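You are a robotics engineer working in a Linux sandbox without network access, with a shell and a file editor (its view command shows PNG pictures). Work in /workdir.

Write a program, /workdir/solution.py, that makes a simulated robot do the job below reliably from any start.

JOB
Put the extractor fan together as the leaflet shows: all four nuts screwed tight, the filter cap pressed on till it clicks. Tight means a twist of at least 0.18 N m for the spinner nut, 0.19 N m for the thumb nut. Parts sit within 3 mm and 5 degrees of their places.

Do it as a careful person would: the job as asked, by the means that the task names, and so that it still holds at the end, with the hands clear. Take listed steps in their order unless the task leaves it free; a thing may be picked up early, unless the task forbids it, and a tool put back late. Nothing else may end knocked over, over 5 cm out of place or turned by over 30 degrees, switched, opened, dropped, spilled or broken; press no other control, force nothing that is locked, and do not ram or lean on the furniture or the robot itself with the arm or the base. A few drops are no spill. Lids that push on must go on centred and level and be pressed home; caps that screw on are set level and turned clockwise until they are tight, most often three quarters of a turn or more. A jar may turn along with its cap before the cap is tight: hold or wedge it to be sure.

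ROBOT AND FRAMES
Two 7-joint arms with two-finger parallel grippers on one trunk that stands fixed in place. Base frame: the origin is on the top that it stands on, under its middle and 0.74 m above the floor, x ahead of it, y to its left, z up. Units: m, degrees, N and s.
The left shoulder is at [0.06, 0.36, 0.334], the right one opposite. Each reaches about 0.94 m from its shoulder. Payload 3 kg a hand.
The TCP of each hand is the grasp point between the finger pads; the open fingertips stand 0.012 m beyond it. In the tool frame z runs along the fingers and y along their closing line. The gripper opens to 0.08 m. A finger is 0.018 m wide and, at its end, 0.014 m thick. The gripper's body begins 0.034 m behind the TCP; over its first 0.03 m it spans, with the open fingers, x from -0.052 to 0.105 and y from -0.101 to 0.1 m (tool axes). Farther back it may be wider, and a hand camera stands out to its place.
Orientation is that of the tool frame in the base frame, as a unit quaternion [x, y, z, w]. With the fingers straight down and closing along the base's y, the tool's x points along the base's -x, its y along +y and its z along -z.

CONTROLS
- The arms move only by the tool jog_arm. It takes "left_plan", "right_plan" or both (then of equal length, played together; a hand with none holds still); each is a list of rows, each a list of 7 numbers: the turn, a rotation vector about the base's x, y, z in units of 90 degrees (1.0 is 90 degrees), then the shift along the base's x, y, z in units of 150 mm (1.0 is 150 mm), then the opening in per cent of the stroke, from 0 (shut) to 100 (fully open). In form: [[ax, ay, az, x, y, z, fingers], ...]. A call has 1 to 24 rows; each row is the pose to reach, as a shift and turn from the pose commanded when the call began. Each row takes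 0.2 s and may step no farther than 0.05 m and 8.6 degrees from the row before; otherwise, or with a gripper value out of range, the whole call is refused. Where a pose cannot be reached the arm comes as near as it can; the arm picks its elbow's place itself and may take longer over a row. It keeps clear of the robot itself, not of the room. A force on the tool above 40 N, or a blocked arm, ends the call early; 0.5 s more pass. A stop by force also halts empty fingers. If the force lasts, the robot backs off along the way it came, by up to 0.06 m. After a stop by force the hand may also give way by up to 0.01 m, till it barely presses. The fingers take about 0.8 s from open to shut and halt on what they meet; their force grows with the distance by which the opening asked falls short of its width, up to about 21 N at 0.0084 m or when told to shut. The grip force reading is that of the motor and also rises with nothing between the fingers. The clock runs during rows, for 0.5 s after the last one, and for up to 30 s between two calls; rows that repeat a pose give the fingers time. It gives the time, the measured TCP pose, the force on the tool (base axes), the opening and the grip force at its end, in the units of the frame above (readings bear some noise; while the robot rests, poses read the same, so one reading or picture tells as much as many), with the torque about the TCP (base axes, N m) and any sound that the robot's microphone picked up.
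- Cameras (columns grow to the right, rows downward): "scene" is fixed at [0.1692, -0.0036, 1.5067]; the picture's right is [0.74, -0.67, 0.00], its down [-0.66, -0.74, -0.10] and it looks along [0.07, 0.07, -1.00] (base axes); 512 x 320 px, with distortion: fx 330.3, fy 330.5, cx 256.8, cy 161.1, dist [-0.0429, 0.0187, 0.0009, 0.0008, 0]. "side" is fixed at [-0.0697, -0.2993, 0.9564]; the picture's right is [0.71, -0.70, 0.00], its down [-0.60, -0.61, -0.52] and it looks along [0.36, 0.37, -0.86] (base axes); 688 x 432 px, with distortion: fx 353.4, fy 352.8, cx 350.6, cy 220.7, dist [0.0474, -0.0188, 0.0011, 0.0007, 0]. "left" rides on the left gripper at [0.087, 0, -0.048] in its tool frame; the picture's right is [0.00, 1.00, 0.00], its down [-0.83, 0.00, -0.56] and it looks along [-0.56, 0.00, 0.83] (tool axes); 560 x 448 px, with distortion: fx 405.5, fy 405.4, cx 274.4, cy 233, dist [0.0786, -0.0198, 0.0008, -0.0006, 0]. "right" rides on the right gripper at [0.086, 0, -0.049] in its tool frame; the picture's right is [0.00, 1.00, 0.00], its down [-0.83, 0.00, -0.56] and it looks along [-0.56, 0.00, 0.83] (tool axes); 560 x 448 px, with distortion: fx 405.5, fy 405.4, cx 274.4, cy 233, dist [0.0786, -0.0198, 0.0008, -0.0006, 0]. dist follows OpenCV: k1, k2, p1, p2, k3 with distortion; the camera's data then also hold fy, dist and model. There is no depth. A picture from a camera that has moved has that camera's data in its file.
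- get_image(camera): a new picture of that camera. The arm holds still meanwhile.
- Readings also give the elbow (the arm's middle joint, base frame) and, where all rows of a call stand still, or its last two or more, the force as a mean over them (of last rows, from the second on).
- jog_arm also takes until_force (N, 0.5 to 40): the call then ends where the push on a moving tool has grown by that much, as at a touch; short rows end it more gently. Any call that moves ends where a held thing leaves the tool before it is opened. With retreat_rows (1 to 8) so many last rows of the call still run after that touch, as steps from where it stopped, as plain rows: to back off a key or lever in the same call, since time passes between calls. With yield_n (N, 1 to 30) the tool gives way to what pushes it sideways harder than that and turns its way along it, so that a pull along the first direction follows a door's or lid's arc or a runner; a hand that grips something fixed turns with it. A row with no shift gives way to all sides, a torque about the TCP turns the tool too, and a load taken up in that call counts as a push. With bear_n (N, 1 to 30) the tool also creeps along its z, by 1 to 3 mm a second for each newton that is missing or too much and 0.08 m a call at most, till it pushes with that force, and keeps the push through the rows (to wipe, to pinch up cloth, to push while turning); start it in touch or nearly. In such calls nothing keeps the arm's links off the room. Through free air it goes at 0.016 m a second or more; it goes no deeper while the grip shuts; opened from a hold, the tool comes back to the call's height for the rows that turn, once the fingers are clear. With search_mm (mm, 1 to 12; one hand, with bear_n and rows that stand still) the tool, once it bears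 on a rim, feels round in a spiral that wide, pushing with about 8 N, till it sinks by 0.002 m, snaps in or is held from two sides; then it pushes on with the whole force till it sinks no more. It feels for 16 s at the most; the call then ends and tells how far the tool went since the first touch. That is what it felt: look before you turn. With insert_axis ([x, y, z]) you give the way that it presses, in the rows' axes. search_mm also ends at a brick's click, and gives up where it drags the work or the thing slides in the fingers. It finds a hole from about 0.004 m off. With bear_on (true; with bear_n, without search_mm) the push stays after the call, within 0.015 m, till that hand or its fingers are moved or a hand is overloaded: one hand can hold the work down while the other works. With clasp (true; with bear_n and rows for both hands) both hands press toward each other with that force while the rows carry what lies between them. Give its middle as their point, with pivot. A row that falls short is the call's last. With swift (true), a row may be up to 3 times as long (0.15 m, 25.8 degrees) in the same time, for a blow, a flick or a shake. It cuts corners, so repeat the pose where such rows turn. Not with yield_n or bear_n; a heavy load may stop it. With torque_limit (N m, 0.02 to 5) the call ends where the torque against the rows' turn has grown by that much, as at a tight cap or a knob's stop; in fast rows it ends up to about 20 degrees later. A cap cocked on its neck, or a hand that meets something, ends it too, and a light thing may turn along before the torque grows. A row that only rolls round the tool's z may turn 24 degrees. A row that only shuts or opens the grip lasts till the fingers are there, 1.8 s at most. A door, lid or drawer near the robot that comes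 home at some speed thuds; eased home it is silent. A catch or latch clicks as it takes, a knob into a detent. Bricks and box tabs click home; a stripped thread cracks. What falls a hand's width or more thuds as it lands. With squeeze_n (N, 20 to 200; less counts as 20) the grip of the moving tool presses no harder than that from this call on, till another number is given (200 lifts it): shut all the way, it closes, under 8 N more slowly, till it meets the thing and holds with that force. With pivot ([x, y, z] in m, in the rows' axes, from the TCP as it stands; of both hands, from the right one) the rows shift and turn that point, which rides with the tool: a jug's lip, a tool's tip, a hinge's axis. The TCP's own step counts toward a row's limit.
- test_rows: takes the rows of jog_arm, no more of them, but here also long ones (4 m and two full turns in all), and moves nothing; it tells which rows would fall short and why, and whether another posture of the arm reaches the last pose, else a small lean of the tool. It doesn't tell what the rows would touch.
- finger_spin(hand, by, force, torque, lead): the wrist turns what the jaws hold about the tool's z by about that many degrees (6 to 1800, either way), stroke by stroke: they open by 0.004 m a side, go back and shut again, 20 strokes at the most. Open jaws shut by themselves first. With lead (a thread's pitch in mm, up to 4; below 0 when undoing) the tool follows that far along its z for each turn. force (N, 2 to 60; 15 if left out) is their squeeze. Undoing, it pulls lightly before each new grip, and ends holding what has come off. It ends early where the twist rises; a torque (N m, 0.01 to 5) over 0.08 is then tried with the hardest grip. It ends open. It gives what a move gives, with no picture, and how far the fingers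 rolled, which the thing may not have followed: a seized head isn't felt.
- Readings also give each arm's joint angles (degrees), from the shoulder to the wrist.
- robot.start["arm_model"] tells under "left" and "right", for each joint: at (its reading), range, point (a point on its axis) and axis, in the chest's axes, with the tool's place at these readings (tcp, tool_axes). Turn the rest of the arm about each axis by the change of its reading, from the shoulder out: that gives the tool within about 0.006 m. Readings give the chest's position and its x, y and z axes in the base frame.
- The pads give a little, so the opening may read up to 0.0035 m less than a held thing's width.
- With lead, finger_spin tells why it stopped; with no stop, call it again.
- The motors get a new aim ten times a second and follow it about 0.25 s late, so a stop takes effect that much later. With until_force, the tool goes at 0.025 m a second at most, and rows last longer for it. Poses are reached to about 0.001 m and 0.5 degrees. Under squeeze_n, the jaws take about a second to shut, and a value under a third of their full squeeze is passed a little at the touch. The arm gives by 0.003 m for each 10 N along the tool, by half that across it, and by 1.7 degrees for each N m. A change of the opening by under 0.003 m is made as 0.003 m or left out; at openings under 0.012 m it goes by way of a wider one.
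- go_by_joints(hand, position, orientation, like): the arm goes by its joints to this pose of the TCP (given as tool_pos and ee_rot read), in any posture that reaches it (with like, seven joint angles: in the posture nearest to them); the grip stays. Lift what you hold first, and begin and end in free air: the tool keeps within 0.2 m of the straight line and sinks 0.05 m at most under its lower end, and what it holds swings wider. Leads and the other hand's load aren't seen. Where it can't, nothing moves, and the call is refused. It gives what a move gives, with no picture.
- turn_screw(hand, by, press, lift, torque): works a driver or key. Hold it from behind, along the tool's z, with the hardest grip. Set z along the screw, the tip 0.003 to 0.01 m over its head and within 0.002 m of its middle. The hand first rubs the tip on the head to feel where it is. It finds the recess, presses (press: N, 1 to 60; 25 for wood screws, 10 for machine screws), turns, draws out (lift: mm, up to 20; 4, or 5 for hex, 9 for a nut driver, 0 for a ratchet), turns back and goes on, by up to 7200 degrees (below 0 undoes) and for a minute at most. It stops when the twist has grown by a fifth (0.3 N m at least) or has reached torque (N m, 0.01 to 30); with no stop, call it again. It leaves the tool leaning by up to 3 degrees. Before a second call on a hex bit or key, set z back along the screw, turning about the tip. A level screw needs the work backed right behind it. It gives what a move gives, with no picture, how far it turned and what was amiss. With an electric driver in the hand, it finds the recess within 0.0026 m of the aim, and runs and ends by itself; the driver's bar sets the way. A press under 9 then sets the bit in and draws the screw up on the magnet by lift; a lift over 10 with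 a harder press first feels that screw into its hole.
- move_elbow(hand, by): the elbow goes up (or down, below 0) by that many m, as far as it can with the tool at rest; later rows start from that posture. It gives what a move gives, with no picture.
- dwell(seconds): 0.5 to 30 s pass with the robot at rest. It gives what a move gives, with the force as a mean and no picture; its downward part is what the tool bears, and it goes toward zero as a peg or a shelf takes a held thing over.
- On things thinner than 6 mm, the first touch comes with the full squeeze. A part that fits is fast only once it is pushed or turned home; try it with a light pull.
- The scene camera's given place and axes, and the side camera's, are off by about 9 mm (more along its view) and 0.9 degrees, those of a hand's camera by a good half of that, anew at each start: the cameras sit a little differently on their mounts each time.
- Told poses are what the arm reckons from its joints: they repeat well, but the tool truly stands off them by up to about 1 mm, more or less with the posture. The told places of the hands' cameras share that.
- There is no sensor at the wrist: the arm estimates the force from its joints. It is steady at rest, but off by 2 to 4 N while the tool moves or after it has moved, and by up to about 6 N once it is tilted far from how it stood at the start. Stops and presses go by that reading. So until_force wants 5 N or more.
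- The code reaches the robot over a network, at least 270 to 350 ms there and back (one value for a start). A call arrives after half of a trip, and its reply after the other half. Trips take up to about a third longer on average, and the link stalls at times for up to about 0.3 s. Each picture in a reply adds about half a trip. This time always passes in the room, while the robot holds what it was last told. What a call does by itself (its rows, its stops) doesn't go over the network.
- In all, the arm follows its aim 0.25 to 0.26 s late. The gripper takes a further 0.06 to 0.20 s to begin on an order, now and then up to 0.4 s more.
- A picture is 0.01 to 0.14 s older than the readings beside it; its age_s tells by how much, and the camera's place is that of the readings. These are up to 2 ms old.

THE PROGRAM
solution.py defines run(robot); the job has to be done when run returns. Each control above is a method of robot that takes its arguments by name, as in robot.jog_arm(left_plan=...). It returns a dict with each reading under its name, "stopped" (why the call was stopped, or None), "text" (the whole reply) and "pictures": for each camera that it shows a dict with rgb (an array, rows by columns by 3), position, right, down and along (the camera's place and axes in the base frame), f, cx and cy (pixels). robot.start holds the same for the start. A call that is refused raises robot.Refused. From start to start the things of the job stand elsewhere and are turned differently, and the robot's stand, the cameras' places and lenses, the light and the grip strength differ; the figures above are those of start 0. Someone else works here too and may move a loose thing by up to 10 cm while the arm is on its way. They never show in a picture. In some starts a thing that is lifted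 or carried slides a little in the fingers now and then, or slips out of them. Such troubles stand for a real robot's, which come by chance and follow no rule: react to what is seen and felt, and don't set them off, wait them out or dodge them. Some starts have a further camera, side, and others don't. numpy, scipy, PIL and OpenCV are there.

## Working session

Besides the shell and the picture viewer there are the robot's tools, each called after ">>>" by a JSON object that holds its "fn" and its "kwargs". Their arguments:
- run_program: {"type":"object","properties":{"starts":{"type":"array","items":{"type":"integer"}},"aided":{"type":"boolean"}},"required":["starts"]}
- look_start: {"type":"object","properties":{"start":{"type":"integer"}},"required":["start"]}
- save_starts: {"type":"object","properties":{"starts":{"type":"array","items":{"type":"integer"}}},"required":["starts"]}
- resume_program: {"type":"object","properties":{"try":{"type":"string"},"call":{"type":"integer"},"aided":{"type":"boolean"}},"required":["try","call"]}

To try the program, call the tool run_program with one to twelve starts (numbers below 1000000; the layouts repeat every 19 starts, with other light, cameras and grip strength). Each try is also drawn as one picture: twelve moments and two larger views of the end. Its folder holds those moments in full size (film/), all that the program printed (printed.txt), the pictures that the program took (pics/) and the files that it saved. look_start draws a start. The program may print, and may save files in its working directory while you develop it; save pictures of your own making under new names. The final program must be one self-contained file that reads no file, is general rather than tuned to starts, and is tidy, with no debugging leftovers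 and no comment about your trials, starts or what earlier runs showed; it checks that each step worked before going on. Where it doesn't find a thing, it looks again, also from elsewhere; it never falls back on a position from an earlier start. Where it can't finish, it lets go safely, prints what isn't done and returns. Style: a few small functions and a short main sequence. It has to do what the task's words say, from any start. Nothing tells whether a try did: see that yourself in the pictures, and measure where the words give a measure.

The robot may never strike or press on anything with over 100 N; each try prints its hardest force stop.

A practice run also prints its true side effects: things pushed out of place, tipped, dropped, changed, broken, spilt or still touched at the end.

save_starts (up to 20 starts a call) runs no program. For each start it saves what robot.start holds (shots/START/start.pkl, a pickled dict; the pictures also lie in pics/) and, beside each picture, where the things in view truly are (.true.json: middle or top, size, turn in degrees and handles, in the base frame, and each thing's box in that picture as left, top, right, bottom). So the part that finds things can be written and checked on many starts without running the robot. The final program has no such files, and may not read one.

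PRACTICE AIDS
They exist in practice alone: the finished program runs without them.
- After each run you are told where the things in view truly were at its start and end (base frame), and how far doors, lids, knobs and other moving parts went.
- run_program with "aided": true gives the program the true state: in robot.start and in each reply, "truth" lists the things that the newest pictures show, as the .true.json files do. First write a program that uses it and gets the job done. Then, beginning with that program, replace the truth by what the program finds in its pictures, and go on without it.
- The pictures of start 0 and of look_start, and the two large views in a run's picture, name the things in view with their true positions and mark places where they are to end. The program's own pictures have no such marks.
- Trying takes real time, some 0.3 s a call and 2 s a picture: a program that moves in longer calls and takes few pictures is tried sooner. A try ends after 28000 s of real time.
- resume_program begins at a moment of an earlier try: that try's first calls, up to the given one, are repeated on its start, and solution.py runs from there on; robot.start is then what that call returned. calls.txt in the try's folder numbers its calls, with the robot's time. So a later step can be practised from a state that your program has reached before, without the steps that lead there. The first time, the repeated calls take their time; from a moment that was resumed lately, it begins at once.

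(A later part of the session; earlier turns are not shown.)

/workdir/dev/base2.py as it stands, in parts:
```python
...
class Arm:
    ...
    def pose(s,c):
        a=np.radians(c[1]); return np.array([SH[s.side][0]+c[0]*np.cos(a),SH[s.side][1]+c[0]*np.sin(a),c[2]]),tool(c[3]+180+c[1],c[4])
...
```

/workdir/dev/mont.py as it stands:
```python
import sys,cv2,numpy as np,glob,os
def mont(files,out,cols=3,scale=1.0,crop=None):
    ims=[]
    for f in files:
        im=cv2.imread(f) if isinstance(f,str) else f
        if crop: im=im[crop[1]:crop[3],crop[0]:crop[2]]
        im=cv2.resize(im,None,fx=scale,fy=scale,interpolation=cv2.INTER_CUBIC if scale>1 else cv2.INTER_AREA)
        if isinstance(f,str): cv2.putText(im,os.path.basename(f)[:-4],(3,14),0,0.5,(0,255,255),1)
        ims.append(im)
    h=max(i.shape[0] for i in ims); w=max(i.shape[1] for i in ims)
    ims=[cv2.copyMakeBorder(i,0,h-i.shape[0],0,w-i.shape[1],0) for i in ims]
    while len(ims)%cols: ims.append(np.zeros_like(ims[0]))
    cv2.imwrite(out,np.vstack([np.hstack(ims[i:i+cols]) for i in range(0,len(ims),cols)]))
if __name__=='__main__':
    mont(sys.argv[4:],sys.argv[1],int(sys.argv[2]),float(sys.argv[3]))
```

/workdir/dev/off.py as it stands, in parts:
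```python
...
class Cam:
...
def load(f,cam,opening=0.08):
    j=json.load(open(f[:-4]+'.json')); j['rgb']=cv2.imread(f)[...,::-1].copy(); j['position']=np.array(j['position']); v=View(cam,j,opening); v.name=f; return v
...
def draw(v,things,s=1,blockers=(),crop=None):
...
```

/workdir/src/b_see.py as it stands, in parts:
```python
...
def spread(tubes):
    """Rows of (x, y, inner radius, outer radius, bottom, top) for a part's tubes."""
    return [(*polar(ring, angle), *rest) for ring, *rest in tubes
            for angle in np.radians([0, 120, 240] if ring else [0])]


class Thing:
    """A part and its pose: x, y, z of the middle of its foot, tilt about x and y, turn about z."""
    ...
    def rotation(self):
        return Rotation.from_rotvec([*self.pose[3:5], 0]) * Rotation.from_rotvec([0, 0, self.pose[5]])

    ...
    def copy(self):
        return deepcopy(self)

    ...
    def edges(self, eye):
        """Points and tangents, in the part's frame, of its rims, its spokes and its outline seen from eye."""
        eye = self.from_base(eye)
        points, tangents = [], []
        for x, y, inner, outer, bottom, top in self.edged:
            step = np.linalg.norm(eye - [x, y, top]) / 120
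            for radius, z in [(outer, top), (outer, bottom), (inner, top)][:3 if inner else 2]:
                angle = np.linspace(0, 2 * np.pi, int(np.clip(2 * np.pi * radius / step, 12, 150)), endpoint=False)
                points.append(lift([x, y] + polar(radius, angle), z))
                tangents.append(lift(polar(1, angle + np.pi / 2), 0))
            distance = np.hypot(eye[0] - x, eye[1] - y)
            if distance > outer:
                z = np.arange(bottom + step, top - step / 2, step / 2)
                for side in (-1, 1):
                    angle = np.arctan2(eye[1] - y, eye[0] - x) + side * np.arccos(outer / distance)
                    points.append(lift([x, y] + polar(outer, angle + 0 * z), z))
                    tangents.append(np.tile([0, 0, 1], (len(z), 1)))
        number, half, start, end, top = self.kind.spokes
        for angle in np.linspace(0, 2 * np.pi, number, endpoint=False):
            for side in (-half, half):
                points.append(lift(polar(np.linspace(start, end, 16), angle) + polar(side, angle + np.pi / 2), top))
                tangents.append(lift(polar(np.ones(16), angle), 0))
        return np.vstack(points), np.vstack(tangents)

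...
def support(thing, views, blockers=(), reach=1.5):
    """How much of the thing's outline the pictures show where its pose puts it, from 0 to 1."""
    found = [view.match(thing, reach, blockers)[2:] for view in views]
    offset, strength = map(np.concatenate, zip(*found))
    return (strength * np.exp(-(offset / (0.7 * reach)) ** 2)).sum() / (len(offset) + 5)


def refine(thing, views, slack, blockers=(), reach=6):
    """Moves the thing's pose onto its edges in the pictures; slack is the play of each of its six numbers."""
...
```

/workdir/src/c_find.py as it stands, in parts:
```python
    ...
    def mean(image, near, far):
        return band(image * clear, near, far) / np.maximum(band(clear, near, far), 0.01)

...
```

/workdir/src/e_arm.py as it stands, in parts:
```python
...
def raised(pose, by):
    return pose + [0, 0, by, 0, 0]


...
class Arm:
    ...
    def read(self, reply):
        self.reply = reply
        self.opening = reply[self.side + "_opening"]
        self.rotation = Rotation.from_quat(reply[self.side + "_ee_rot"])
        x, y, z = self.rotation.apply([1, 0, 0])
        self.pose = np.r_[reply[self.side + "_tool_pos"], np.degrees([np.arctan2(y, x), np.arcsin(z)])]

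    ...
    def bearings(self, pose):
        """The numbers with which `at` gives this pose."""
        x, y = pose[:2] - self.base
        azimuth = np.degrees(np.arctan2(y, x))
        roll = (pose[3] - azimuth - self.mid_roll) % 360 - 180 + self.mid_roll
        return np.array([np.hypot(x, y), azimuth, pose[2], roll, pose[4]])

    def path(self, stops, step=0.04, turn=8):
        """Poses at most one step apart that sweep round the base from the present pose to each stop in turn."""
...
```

```bash
cd /workdir && for s in 40 41; do grep -v '^ ' runs/017_start$s/log.txt | tail -2 >/dev/null; grep -E '^ +[0-9]+ ' runs/017_start$s/log.txt | tail -14 | cut -c1-230; echo; done; tail -1 runs/017_start38/log.txt
```

```text
  45   97.2   . r jog_  [ 0.486  -0.1396  0.3895] w 0.0801 F [1.1, 2.1, 0.6] q [-85  24 126 124 -36  79 -64] 
  46  101.3   . r jog_  [ 0.4189 -0.3916  0.4802] w 0.0801 F [-2.4, 1.6, -3.0] q [-120   24  126  108   -9  119   18] 
  46  101.3 SURVEY [('housing', [0.27, 0.272]), ('sleeve', [0.497, 0.38]), ('sleeve', [0.449, 0.367]), ('sleeve', [0.356, 0.578]), ('thumb nut', [0.537, -0.179]), ('cap', [0.319, 0.431]), ('grille', [0.112, 0.534]), ('thumb nut', 
  47  101.3 PLAN housing right [ 0.666 71.656  0.065 48.344  0.   ]
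  48  135.7   . r jog_  [0.3504 0.1982 0.2023] w 0.0238 F [-0.4, 0.5, -0.8] q [-82 -29 141 105  18  56 -53] 
  49  137.6   . r jog_  [0.2702 0.2722 0.1651] w 0.0238 F [-0.4, 0.4, -1.5] q [-77 -37 143  99  28  53 -65] 
  50  137.6 LOC housing [0.2683 0.2729 0.5373] sup 0.53 n 797  err [-1.7 -0.1] dz 0.5 tilt 0 yaw -0.2
  51  139.5   . r jog_  [0.2679 0.2724 0.1054] w 0.0238 F [-1.7, 1.0, -1.2] q [-76 -44 143  98  34  49 -68] 
  52  139.5 LOC housing [0.2685 0.2729 0.5374] sup 0.23 n 697  err [-1.5 -0.1] dz 0.5 tilt 0 yaw -0.2
  52  139.5 MISHAP the housing is not where it was
  53  146.3   . r jog_  [ 0.4942 -0.179   0.4155] w 0.0238 F [-2.4, 2.6, -2.8] q [-73  12 104 106 -14  99  -6] 
  54  149.0   . r jog_  [ 0.4179 -0.3906  0.4795] w 0.0238 F [-2.0, 4.2, -3.3] q [-108   33  120  108  -13  121   26] 
  54  149.0 Traceback (most recent call last):
  54  149.0 END real 207 cpu 46

  56  134.9 MISHAP no hand gets at the thumb nut
  56  134.9 MISHAP no hand gets at the thumb nut
  56  134.9 MISHAP no hand gets at the thumb nut
  56  134.9 MISHAP no hand gets at the thumb nut
  56  134.9 MISHAP no hand gets at the thumb nut
  56  134.9 MISHAP no hand gets at the thumb nut
  56  134.9 MISHAP no hand gets at the thumb nut
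  57  134.9 PLAN thumb nut left [  0.635 -69.338   0.016 -50.662   0.   ]
  58  137.7    l jog_  [ 0.3108 -0.0924  0.0409] w 0.0 F [0.3, 1.6, 0.1] q [ 81  29 -18 132  22  22 -64] ['stopped in row 8 (left hand): the held thing left the tool']
  58  137.7 MISHAP the left arm did not get through: stopped in row 8 (left hand): the held thing left the tool; the commanded pose is now the measured one
  59  143.3   . l jog_  [0.4528 0.3402 0.4265] w 0.0 F [1.0, 0.2, 0.2] q [ 57 -21 -44 118 -14 102   0] 
  60  145.3   . l jog_  [0.3746 0.4876 0.4801] w 0.0 F [0.9, 1.4, -0.5] q [ 41 -28 -50 112 -10 120  21] 
  60  145.3 Traceback (most recent call last):
  60  145.3 END real 198 cpu 45

 229  445.4 END real 645 cpu 53
```

```bash
cd /workdir && grep ' r jog' runs/017_start40/log.txt | head -16 | sed -e 's/ w .* q / q /'; grep ' l jog' runs/017_start38/log.txt | sed -e 's/ w .* q / q /' -e 's/\[.stopped.*//' | awk 'NR<14 || NR%4==0' | cut -c1-120; grep -A3 -E '^ +5[2-6] ' runs/017_start41/log.txt | grep -v MISHAP | cut -c1-200 | head
```

```text
   2    6.6   . r jog_  [ 0.4181 -0.3912  0.4805] q [  8 -13 -11 109  -1 118   2] 
  11   23.3   . r jog_  [ 0.301  -0.016   0.4491] q [ 35  -2  20 102   0 115  -1] 
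  13   25.7   . r jog_  [ 0.447  -0.0118  0.4201] q [ 29  10  14  90  -1 105   2] 
  15   29.3   . r jog_  [ 0.5233 -0.2359  0.4207] q [ 14   2   1 100   0 103   0] 
  17   32.0   . r jog_  [ 0.4176 -0.3908  0.48  ] q [  4 -13  -8 109  -1 118   2] 
  33   79.6   . r jog_  [0.3637 0.1564 0.1347] q [ 43  26  17 116 -11  40  95] 
  35   82.4   . r jog_  [0.363  0.1574 0.1347] q [ 34  27  26 116 -18  41  46] 
  37   84.6   . r jog_  [0.3634 0.1572 0.1346] q [ 26  30  35 116 -25  42  -4] 
  39   86.8   . r jog_  [0.3628 0.1575 0.1349] q [ 16  34  46 115 -34  45 -52] 
  41   88.9   . r jog_  [0.3627 0.1577 0.1346] q [   9   39   54  114  -43   49 -101] 
  43   91.0   . r jog_  [0.3631 0.1572 0.135 ] q [   3   46   62  113  -52   54 -150] 
  45   97.2   . r jog_  [ 0.486  -0.1396  0.3895] q [-85  24 126 124 -36  79 -64] 
  46  101.3   . r jog_  [ 0.4189 -0.3916  0.4802] q [-120   24  126  108   -9  119   18] 
  48  135.7   . r jog_  [0.3504 0.1982 0.2023] q [-82 -29 141 105  18  56 -53] 
  49  137.6   . r jog_  [0.2702 0.2722 0.1651] q [-77 -37 143  99  28  53 -65] 
  51  139.5   . r jog_  [0.2679 0.2724 0.1054] q [-76 -44 143  98  34  49 -68] 
   1    3.3   . l jog_  [0.3743 0.4868 0.4794] q [-10 -17 -10 113  -1 118   3] 
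   3    9.4   . l jog_  [0.5252 0.4839 0.4201] q [ -7   3  -8  99   0 103   0] 
   5   12.6   . l jog_  [0.523  0.1729 0.4204] q [ 12   6  11  96  -1 104   1] 
   7   15.1   . l jog_  [0.3707 0.1424 0.4504] q [ 17 -10  16 110   1 113  -3] 
   9   18.6   . l jog_  [0.3752 0.4873 0.4796] q [ -9 -16 -12 112  -1 118   3] 
  19   41.7   . l jog_  [0.4595 0.1793 0.3021] q [  38  -20  -12  146  -12   49 -131] 
  20   44.8   . l jog_  [0.4272 0.0741 0.1347] q [  51    7  -13  144    3   29 -184] 
  22   46.8   . l jog_  [0.4277 0.0748 0.1347] q [  54    7  -16  144    4   29 -130] 
  24   48.8   . l jog_  [0.4281 0.0748 0.1346] q [ 63   8 -24 144   7  29 -78] 
  26   50.9   . l jog_  [0.4279 0.074  0.1346] q [ 66   8 -28 144   8  29 -25] 
  28   52.8   . l jog_  [0.4274 0.0744 0.1345] q [ 75   8 -36 144  10  29  27] 
  30   55.0   . l jog_  [0.4281 0.074  0.134 ] q [ 83  10 -43 144  14  30  79] 
  32   60.7   . l jog_  [0.3747 0.4881 0.4805] q [ 65 -50 -59 110 -19 125  41] 
 120  235.2   . l jog_  [0.4139 0.3345 0.1178] q [ 81 -56 -91 157 -76  58   5] 
 126  242.4   . l jog_  [0.4136 0.3339 0.0182] q [  96  -58 -114  152  -95   51   13] 
 130  248.1   . l jog_  [0.4134 0.3335 0.0425] q [  93  -56 -109  154  -90   52   10] 
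 137  259.1   . l jog_  [ 0.3637 -0.0222  0.0944] q [ 154  -59 -105  133  -75   60   -2] 
 141  267.5   . l jog_  [ 0.3651 -0.0203  0.087 ] q [ 163  -40 -117  135  -59   42  119] 
 145  275.0   . l jog_  [ 0.3645 -0.0179  0.0876] q [ 151  -66 -103  133  -80   64 -148] 
 149  284.1   . l jog_  [ 0.3647 -0.02    0.0858] q [ 152  -66 -103  133  -80   64 -148] 
 153  293.1   . l jog_  [ 0.3646 -0.0203  0.0856] q [ 152  -66 -103  133  -80   64 -148] 
 157  302.7   . l jog_  [ 0.3651 -0.0194  0.0848] q [ 152  -66 -104  133  -80   64 -148] 
 161  314.3   . l jog_  [ 0.3646 -0.0192  0.0849] q [ 152  -66 -104  133  -80   64 -147] 
 165  324.6   . l jog_  [ 0.3644 -0.018   0.0838] q [ 152  -65 -104  133  -80   63 -148] 
 169  334.3   . l jog_  [ 0.3647 -0.0187  0.0828] q [ 152  -65 -104  133  -80   63 -148] 
 177  371.1   . l jog_  [0.4222 0.1291 0.1197] q [124 -49 -98 145 -69  53 -42] 
 183  377.7   . l jog_  [0.4223 0.1291 0.0192] q [ 137  -56 -118  140  -85   47  -34] 
 188  385.3   . l jog_  [0.3554 0.0686 0.1821] q [123 -42 -82 148 -55  54  -6] 
 194  391.1   . l jog_  [0.3558 0.0688 0.1057] q [ 138  -40 -102  148  -65   44   -1] 
 201  401.9   . l jog_  [0.463  0.1488 0.1196] q [ 132  -28 -110  143  -47   37   51] 
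 207  408.6   . l jog_  [0.4632 0.1486 0.0186] q [ 147  -43 -129  137  -71   34   66] 
 211  413.8   . l jog_  [0.4631 0.1487 0.0439] q [ 143  -40 -124  138  -67   36   63] 
 218  424.2   . l jog_  [ 0.2946 -0.072   0.1063] q [ 164  -56 -104  133  -71   58  -13] 
 222  433.3    l jog_ {'bear_n': 7, 'search_mm': 4} [ 0.2932 -0.0707  0.0647] q [ 164  -66 -107  132  -82   62   -9] ['t
 228  443.9   . l jog_  [0.4192 0.4159 0.4512] q [ 84 -55 -60 113 -29 123  36] 
  52  129.3   . l jog_  [0.3045 0.029  0.0366] w 0.0429 F [0.7, 0.3, 2.2] q [ 77  20 -18 151  30  12 -68] 
  53  131.1    l jog_ {'until_force': 8} [0.3043 0.0281 0.0163] w 0.0429 F [-0.1, 0.6, 1.2] q [ 74  24 -13 149  33  10 -70] 
  54  132.1   . l jog_  [0.3043 0.0285 0.016 ] w 0.0429 F [-0.2, 0.4, 1.8] q [ 73  24 -12 149  33   9 -71] 
  55  133.4   . l jog_  [0.3042 0.0286 0.0159] w 0.0246 F [-0.2, 0.4, 1.8] q [ 73  24 -12 149  33   9 -71] 
  56  134.9   . l jog_  [0.3038 0.028  0.0409] w 0.0246 F [0.5, 0.0, -1.3] q [ 78  19 -18 151  28  12 -67] 
  57  134.9 PLAN thumb nut left [  0.635 -69.338   0.016 -50.662   0.   ]
  58  137.7    l jog_  [ 0.3108 -0.0924  0.0409] w 0.0 F [0.3, 1.6, 0.1] q [ 81  29 -18 132  22  22 -64] ['stopped in row 8 (left hand): the held thing left the tool']
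```

View /workdir/runs/017_start41/film.png

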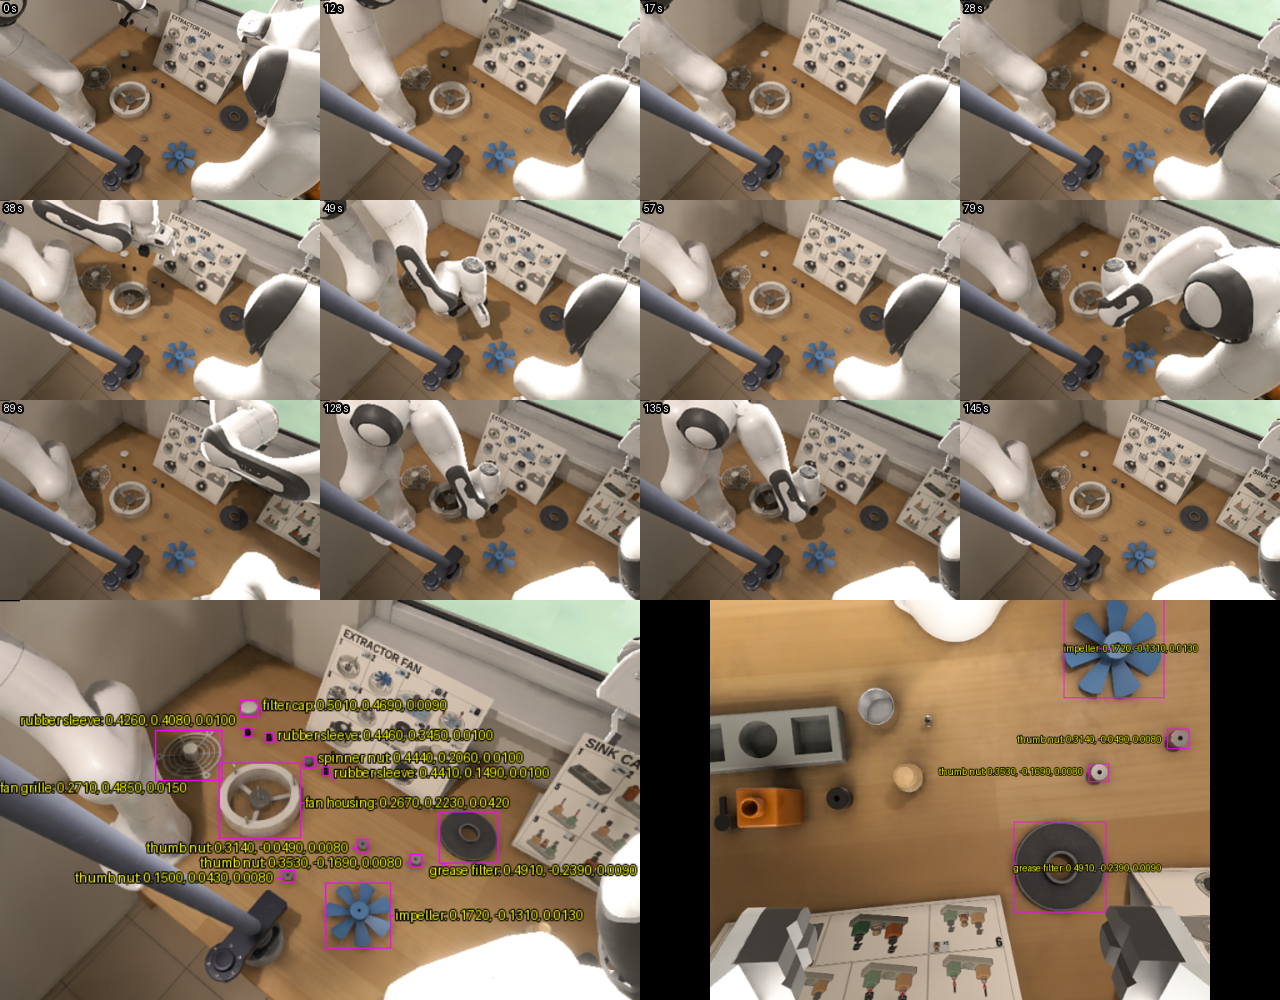

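```bash
cd /workdir && cat src/[a-e]*.py > solution.py && cat >> solution.py <<'E'
def run(robot):
    A=Arm(robot,'right') if 'right' in robot.start.get('pictures',{}) else None
    if A is None:
        robot.start['pictures']={'right':robot.get_image(camera='right')['pictures']['right']}; A=Arm(robot,'right')
    def show(tag): print(tag,A.reply['t'],A.pose.round(3),np.round(A.reply['right_joint angles']).astype(int),np.round(A.reply['right_elbow'],3),[l[:100] for l in A.reply['text'].split('\n') if not l.startswith(('left','right','chest','t:','stops so','hardest'))])
    def elbow(): A.read(robot.move_elbow(hand='right',by=0.3)); show('elbow')
    def joints():
        r,az,z,roll,p=A.bearings(A.pose)
        A.read(robot.go_by_joints(hand='right',position=list(A.pose[:3]),orientation=list(A.rotation.as_quat()),like=[az,10,0,120,0,50,-roll])); show('joints')
    show('start'); elbow(); elbow()
    A.go(raised(A.pose,0.16),A.at(.36,-5,.48,0,34)); show('park'); elbow()
    A.go(A.at(.42,50,.15,170,0)); show('go'); elbow()
    A.go(A.at(.36,40,.15,-80,0)); show('go'); elbow()
    A.go(A.at(.45,50,.15,170,0)); show('go'); joints()
    A.go(raised(A.pose,0.16),A.at(.36,-5,.48,0,34)); show('park'); joints()
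    A.go(A.at(.65,60,.15,-80,0)); show('go'); joints()
E
```

```text
(no output)
```

>>> {"fn": "resume_program", "kwargs": {"try": "017_start40", "call": 43}}

```text
start 40: the program ran to its end; ended at 150 s after 20 calls; force stops 0; side effects: none; picture: runs/018_start40/film.png
truly, at the start (base frame, m): fan housing middle [0.27, 0.273, 0.042], turned -179.0 degrees; impeller middle [0.135, 0.026, 0.013], turned 179.0 degrees; rubber sleeve middle [0.497, 0.381, 0.01], turned -120.0 degrees; rubber sleeve middle [0.449, 0.368, 0.01], turned 90.0 degrees; fan grille middle [0.121, 0.539, 0.015], turned -60.0 degrees; grease filter middle [0.292, -0.198, 0.009], turned 145.0 degrees; spinner nut middle [0.429, 0.192, 0.01], turned 179.0 degrees; thumb nut middle [0.322, 0.133, 0.008], turned 111.0 degrees; thumb nut middle [0.538, -0.179, 0.008], turned -3.0 degrees; thumb nut middle [0.407, 0.142, 0.008], turned -174.0 degrees; filter cap middle [0.319, 0.432, 0.009], turned -7.0 degrees; leaflet middle [0.627, 0.24, 0.133], turned -89.0 degrees; leaflet middle [0.624, -0.445, 0.133], turned -90.0 degrees
truly, at the end (base frame, m): fan housing middle [0.27, 0.273, 0.042], turned -179.0 degrees; impeller middle [0.135, 0.026, 0.013], turned 179.0 degrees; rubber sleeve middle [0.497, 0.381, 0.01], turned -120.0 degrees; rubber sleeve middle [0.449, 0.368, 0.01], turned 90.0 degrees; fan grille middle [0.121, 0.539, 0.015], turned -60.0 degrees; grease filter middle [0.292, -0.198, 0.009], turned 145.0 degrees; spinner nut middle [0.429, 0.192, 0.01], turned 179.0 degrees; thumb nut middle [0.322, 0.133, 0.008], turned 111.0 degrees; thumb nut middle [0.538, -0.179, 0.008], turned -3.0 degrees; thumb nut middle [0.407, 0.142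, 0.008], turned -174.0 degrees; filter cap middle [0.319, 0.432, 0.009], turned -7.0 degrees; leaflet middle [0.627, 0.24, 0.133], turned -89.0 degrees
start 91.0 [ 0.363  0.157  0.135 62.105  0.353] [   3   46   62  113  -52   54 -150] [ 0.311 -0.275  0.525] []
elbow 93.4 [ 0.363  0.157  0.134 61.593  0.117] [  31   28   29  116  -20   41 -169] [ 0.22  -0.216  0.58 ] []
elbow 94.8 [ 0.363  0.157  0.134 61.593  0.117] [  42   26   18  116  -12   39 -174] [ 0.196 -0.202  0.585] []
park 104.2 [  0.418  -0.391   0.48  174.969  33.655] [ -2 -13  -2 109   0 117   0] [ 0.07  -0.364  0.66 ] []
elbow 105.3 [  0.419  -0.391   0.479 175.232  33.657] [ -2 -13  -2 109   0 118   0] [ 0.071 -0.364  0.66 ] []
go 112.9 [ 3.3000e-01 -3.8000e-02  1.4900e-01  4.0132e+01  1.8600e-01] [  55   -2   -5  153    0   29 -170] [ 0.108 -0.305  0.652] []
elbow 114.1 [ 3.3000e-01 -3.9000e-02  1.5000e-01  3.9878e+01  2.2500e-01] [  55   -2   -5  153    0   29 -170] [ 0.107 -0.305  0.652] []
go 122.5 [ 3.35000e-01 -1.28000e-01  1.50000e-01  1.40122e+02  1.08000e-01] [ 32 -11   9 163   4  27  77] [ 0.07  -0.338  0.66 ] []
elbow 123.7 [ 3.35000e-01 -1.28000e-01  1.50000e-01  1.40376e+02  1.08000e-01] [ 32 -11   9 163   4  28  77] [ 0.07  -0.338  0.66 ] []
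go 132.1 [ 3.500e-01 -1.500e-02  1.490e-01  4.024e+01  2.550e-01] [  45    2    5  147    0   30 -170] [ 0.123 -0.287  0.646] []
joints 133.2 [ 3.5000e-01 -1.6000e-02  1.5000e-01  3.9878e+01  2.5500e-01] [  45    2    5  147    0   30 -170] [ 0.123 -0.287  0.646] []
park 142.0 [  0.418  -0.392   0.48  175.006  34.337] [-10 -12   4 109   0 118  -1] [ 0.073 -0.356  0.66 ] []
joints 143.2 [  0.418  -0.392   0.48  175.362  34.336] [ -6 -12   0 109   0 118   0] [ 0.073 -0.361  0.66 ] []
go 148.5 [ 3.85000e-01  2.02000e-01  1.50000e-01  1.59605e+02 -3.18000e-01] [ 42  32  20 104 -14  46  90] [ 0.213 -0.184  0.563] []
joints 150.1 [ 3.85000e-01  2.03000e-01  1.50000e-01  1.59718e+02 -3.39000e-01] [ 59  30   1 104  -1  45  81] [ 0.176 -0.162  0.567] []
```

```bash
cd /workdir && cat >> dev/off.py <<'E'
def logged(d):
    "views of a logged run by call number"
    out={}
    for e in pickle.load(open(d+'/views.pkl','rb')):
        c=Cam(); c.error,c.wood,c.tcp,c.tool=e['error'],e['wood'],e['tcp'],Rotation.from_quat(e['tool'])
        f=f"{d}/pics/{e['n']:03d}_{e['side']}.png"
        if not os.path.exists(f): continue
        v=load(f,c,e['opening']); v.e=e; out[e['n']]=v
    last={v.e['side']:v.camera for v in out.values()}
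    for v in out.values(): v.camera=last[v.e['side']]
    return out
def fan_of(v):
    t=Thing('housing',v.e['fan'][0]); t.bulk=list(v.e['fan'][1]); return t
def held_of(v): return [Thing(*v.e['held'])] if v.e['held'] else []
E
cat > dev/t10.py <<'E'
exec(open('/workdir/dev/off.py').read())
V=logged('runs/017_start40'); print(list(V)); t=fan_of(V[52]); print(refine(t,[V[50],V[52]],[.003,.003,0,0,0,.03]),t.pose)
ims=[draw(V[52],[t],1.6)]
print(refine(t,[V[50],V[52]],[.003,.003,.001,.01,.01,.03]),t.pose); ims.append(draw(V[52],[t],1.6))
mont(ims,'tmp/a.png',2)
E
python3 dev/t10.py; ls runs/017_start40/pics | tail -4
```

```text
[8, 10, 18, 27, 44]
065_right.json
065_right.png
067_right.json
067_right.pngTraceback (most recent call last):
  File "/workdir/dev/t10.py", line 2, in <module>
    V=logged('runs/017_start40'); print(list(V)); t=fan_of(V[52]); print(refine(t,[V[50],V[52]],[.003,.003,0,0,0,.03]),t.pose)
                                                           ~^^^^
KeyError: 52
```

View /workdir/tmp/a.png

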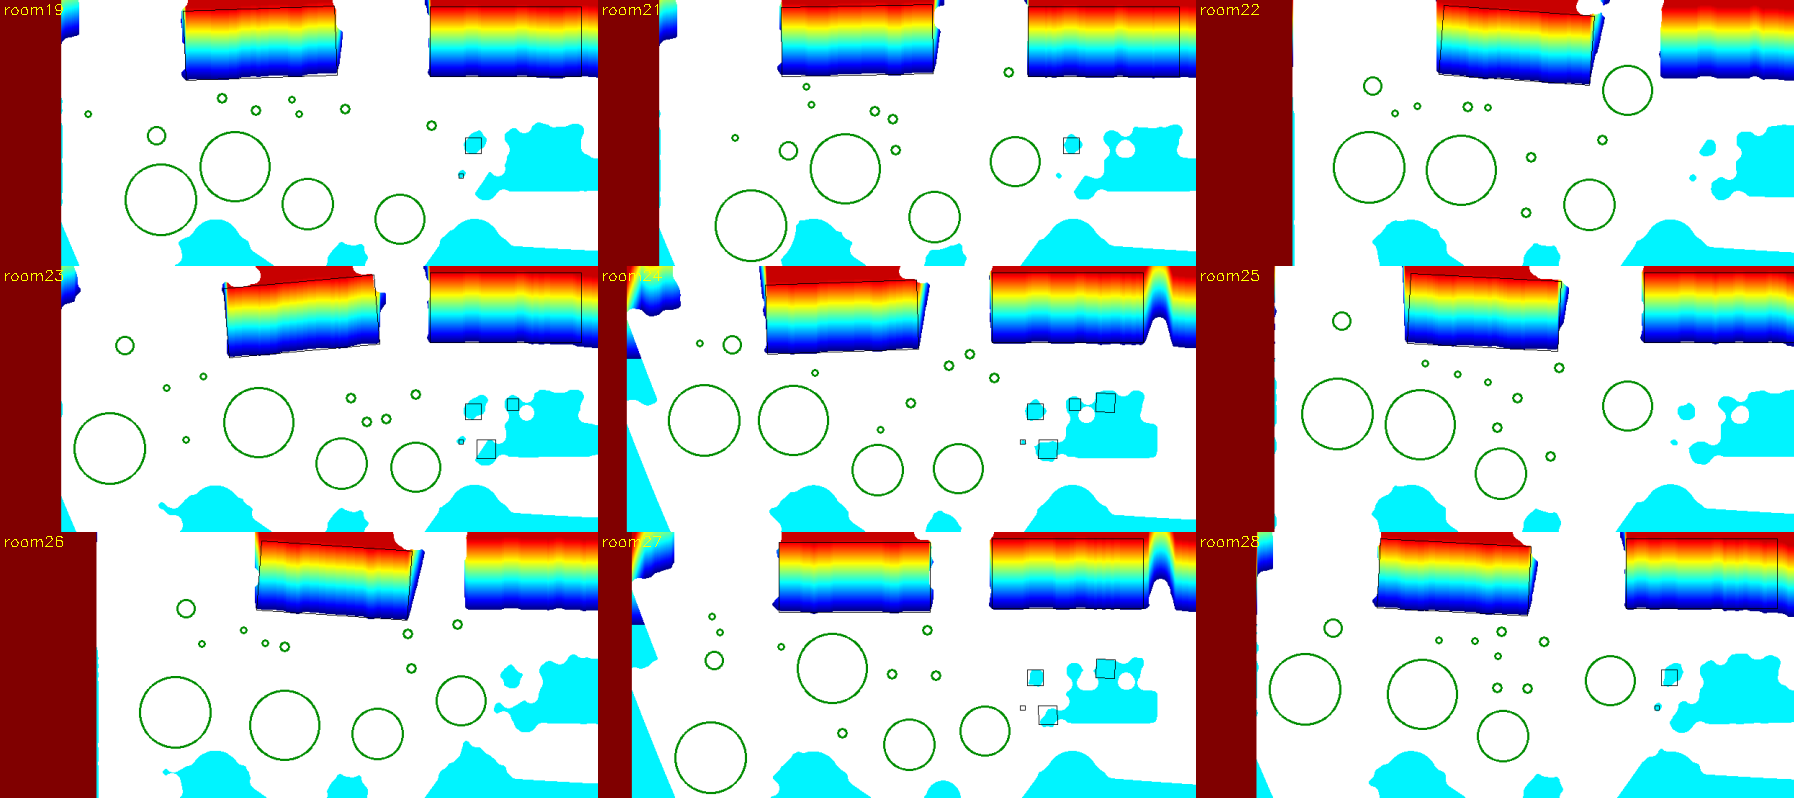

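```bash
cd /workdir && tail -3 runs/017_start40/calls.txt; python3 - <<'E'
s=open('/workdir/dev/off.py').read()
s=s.replace("    for e in pickle.load(open(d+'/views.pkl','rb')):\n","    F=[f for f in sorted(glob.glob(d+'/pics/*.png'),key=lambda f:int(os.path.basename(f).split('_')[0])) if '/000_' not in f]\n    E=pickle.load(open(d+'/views.pkl','rb'))\n    for e,f in zip(E,F[-len(E):]):\n")
s=s.replace("""        f=f"{d}/pics/{e['n']:03d}_{e['side']}.png"\n        if not os.path.exists(f): continue\n""","")
open('/workdir/dev/off.py','w').write(s)
E
python3 dev/t10.py
```

```text
52 139.9 s get_image
53 146.3 s jog_arm
54 149.0 s jog_arm
[4, 6, 8, 10, 12, 14, 16, 18, 21, 23, 25, 27, 29, 31, 34, 36, 38, 40, 42, 44, 50, 52]
0.3821314049516233 [0.2685 0.2729 0.     0.     0.     0.5374]
0.4297091584149257 [ 0.2686  0.2728  0.0009 -0.0046 -0.002   0.5378]
```

View /workdir/tmp/a.png

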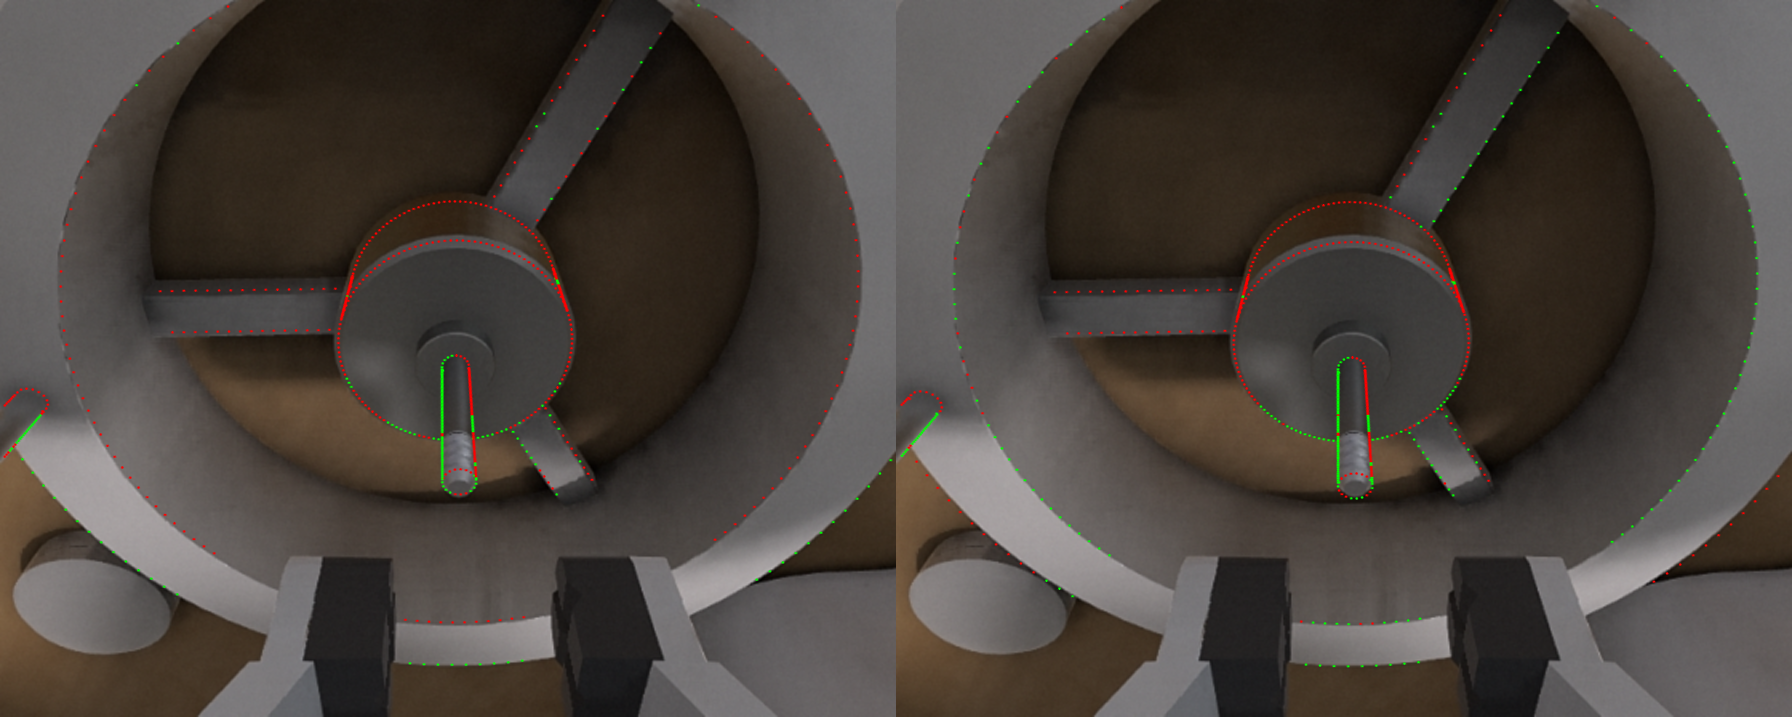

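```bash
cd /workdir && python3 - <<'E'
s=open('/workdir/src/b_see.py').read()
s=s.replace("[(outer, top), (outer, bottom), (inner, top)][:3 if inner else 2]","product((outer, inner) if inner else (outer,), (top, bottom))")
open('/workdir/src/b_see.py','w').write(s)
E
cat > dev/geo2.py <<'E'
exec(open('/workdir/dev/off.py').read())
def fitgeo(name,cases,free,slack=[.003,.003,.0004,.003,.003,.02],iters=3,edged=None):
    "cases: (views, pose, blockers, bulk); free: list of (tube, field) with tube -1 for the spokes"
    K=KINDS[name]; G=[list(t) for t in (edged or K.edged)]+[list(K.spokes)]
    def mk(p,g,bulk):
        t=Thing(name,p); t.edged=spread(g[:-1]); t.kind=K._replace(spokes=tuple(g[-1]))
        if bulk is not None: t.bulk=bulk
        return t
    poses=[c[1].copy() for c in cases]
    for it in range(iters):
        for k,c in enumerate(cases):
            p=poses[k].copy(); p[2:5]=c[1][2:5]; t=mk(p,G,c[3]); refine(t,c[0],slack,c[2],reach=3); poses[k]=t.pose
        for (i,j) in free:
            d=np.linspace(-1,1,7)*(0.0012 if it==0 else 0.0004); sc=[]
            for x in d:
                e=[list(t) for t in G]; e[i][j]+=x; sc.append(np.mean([support(mk(p,e,c[3]),c[0],c[2],reach=2) for p,c in zip(poses,cases)]))
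            k=int(np.argmax(sc)); x=d[k]
            if 0<k<6: x+=(sc[k-1]-sc[k+1])/2/(sc[k-1]+sc[k+1]-2*sc[k])*(d[1]-d[0])
            G[i][j]+=x
        print(name,round(max(sc),3),np.round(G,4).tolist(),'mean z',np.mean([p[2]-c[1][2] for p,c in zip(poses,cases)]).round(5),flush=True)
    return G,poses
E
cat > dev/t11.py <<'E'
exec(open('/workdir/dev/geo2.py').read())
A=logged('runs/017_start38'); B=logged('runs/017_start40')
C=[([V[a],V[b]],V[b].e['fan'][0],(),None) for V,a,b in ((A,66,68),(A,86,88),(B,50,52))]
fitgeo('housing',C,[(0,1),(0,2),(0,3),(0,4),(1,2),(1,3),(1,4),(2,2),(2,4),(3,2),(3,4),(4,2),(4,4),(-1,1),(-1,4)],edged=[(0,.078,.0978,0,.046),(0,0,.028,.005,.029),(0,0,.003,.036,.073),(STUD_RING,0,.003,.046,.083),(0,0,.009,.03,.036)],iters=4)
E
time python3 dev/t11.py
```

```text
housing 0.738 [[0.0, 0.0781, 0.0966, 0.0002, 0.0459], [0.0, 0.0, 0.028, 0.0038, 0.0282], [0.0, 0.0, 0.0029, 0.036, 0.073], [0.088, 0.0, 0.003, 0.046, 0.082], [0.0, 0.0, 0.0089, 0.03, 0.036], [3.0, 0.0063, 0.03, 0.074, 0.0092]] mean z -8e-05
housing 0.761 [[0.0, 0.0781, 0.0967, 0.0002, 0.0459], [0.0, 0.0, 0.028, 0.0034, 0.0281], [0.0, 0.0, 0.0029, 0.036, 0.073], [0.088, 0.0, 0.003, 0.046, 0.0818], [0.0, 0.0, 0.009, 0.03, 0.0356], [3.0, 0.0059, 0.03, 0.074, 0.0096]] mean z -4e-05
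housing 0.766 [[0.0, 0.0781, 0.0967, 0.0002, 0.0459], [0.0, 0.0, 0.0281, 0.003, 0.028], [0.0, 0.0, 0.0029, 0.036, 0.073], [0.088, 0.0, 0.003, 0.046, 0.0818], [0.0, 0.0, 0.0089, 0.03, 0.0354], [3.0, 0.0059, 0.03, 0.074, 0.0097]] mean z -5e-05
housing 0.768 [[0.0, 0.0781, 0.0967, 0.0002, 0.0459], [0.0, 0.0, 0.0281, 0.0026, 0.028], [0.0, 0.0, 0.0029, 0.036, 0.0729], [0.088, 0.0, 0.003, 0.046, 0.0816], [0.0, 0.0, 0.0089, 0.03, 0.0354], [3.0, 0.0059, 0.03, 0.074, 0.0097]] mean z -7e-05
real	0m19.917s
user	0m18.408s
sys	0m0.613s
```

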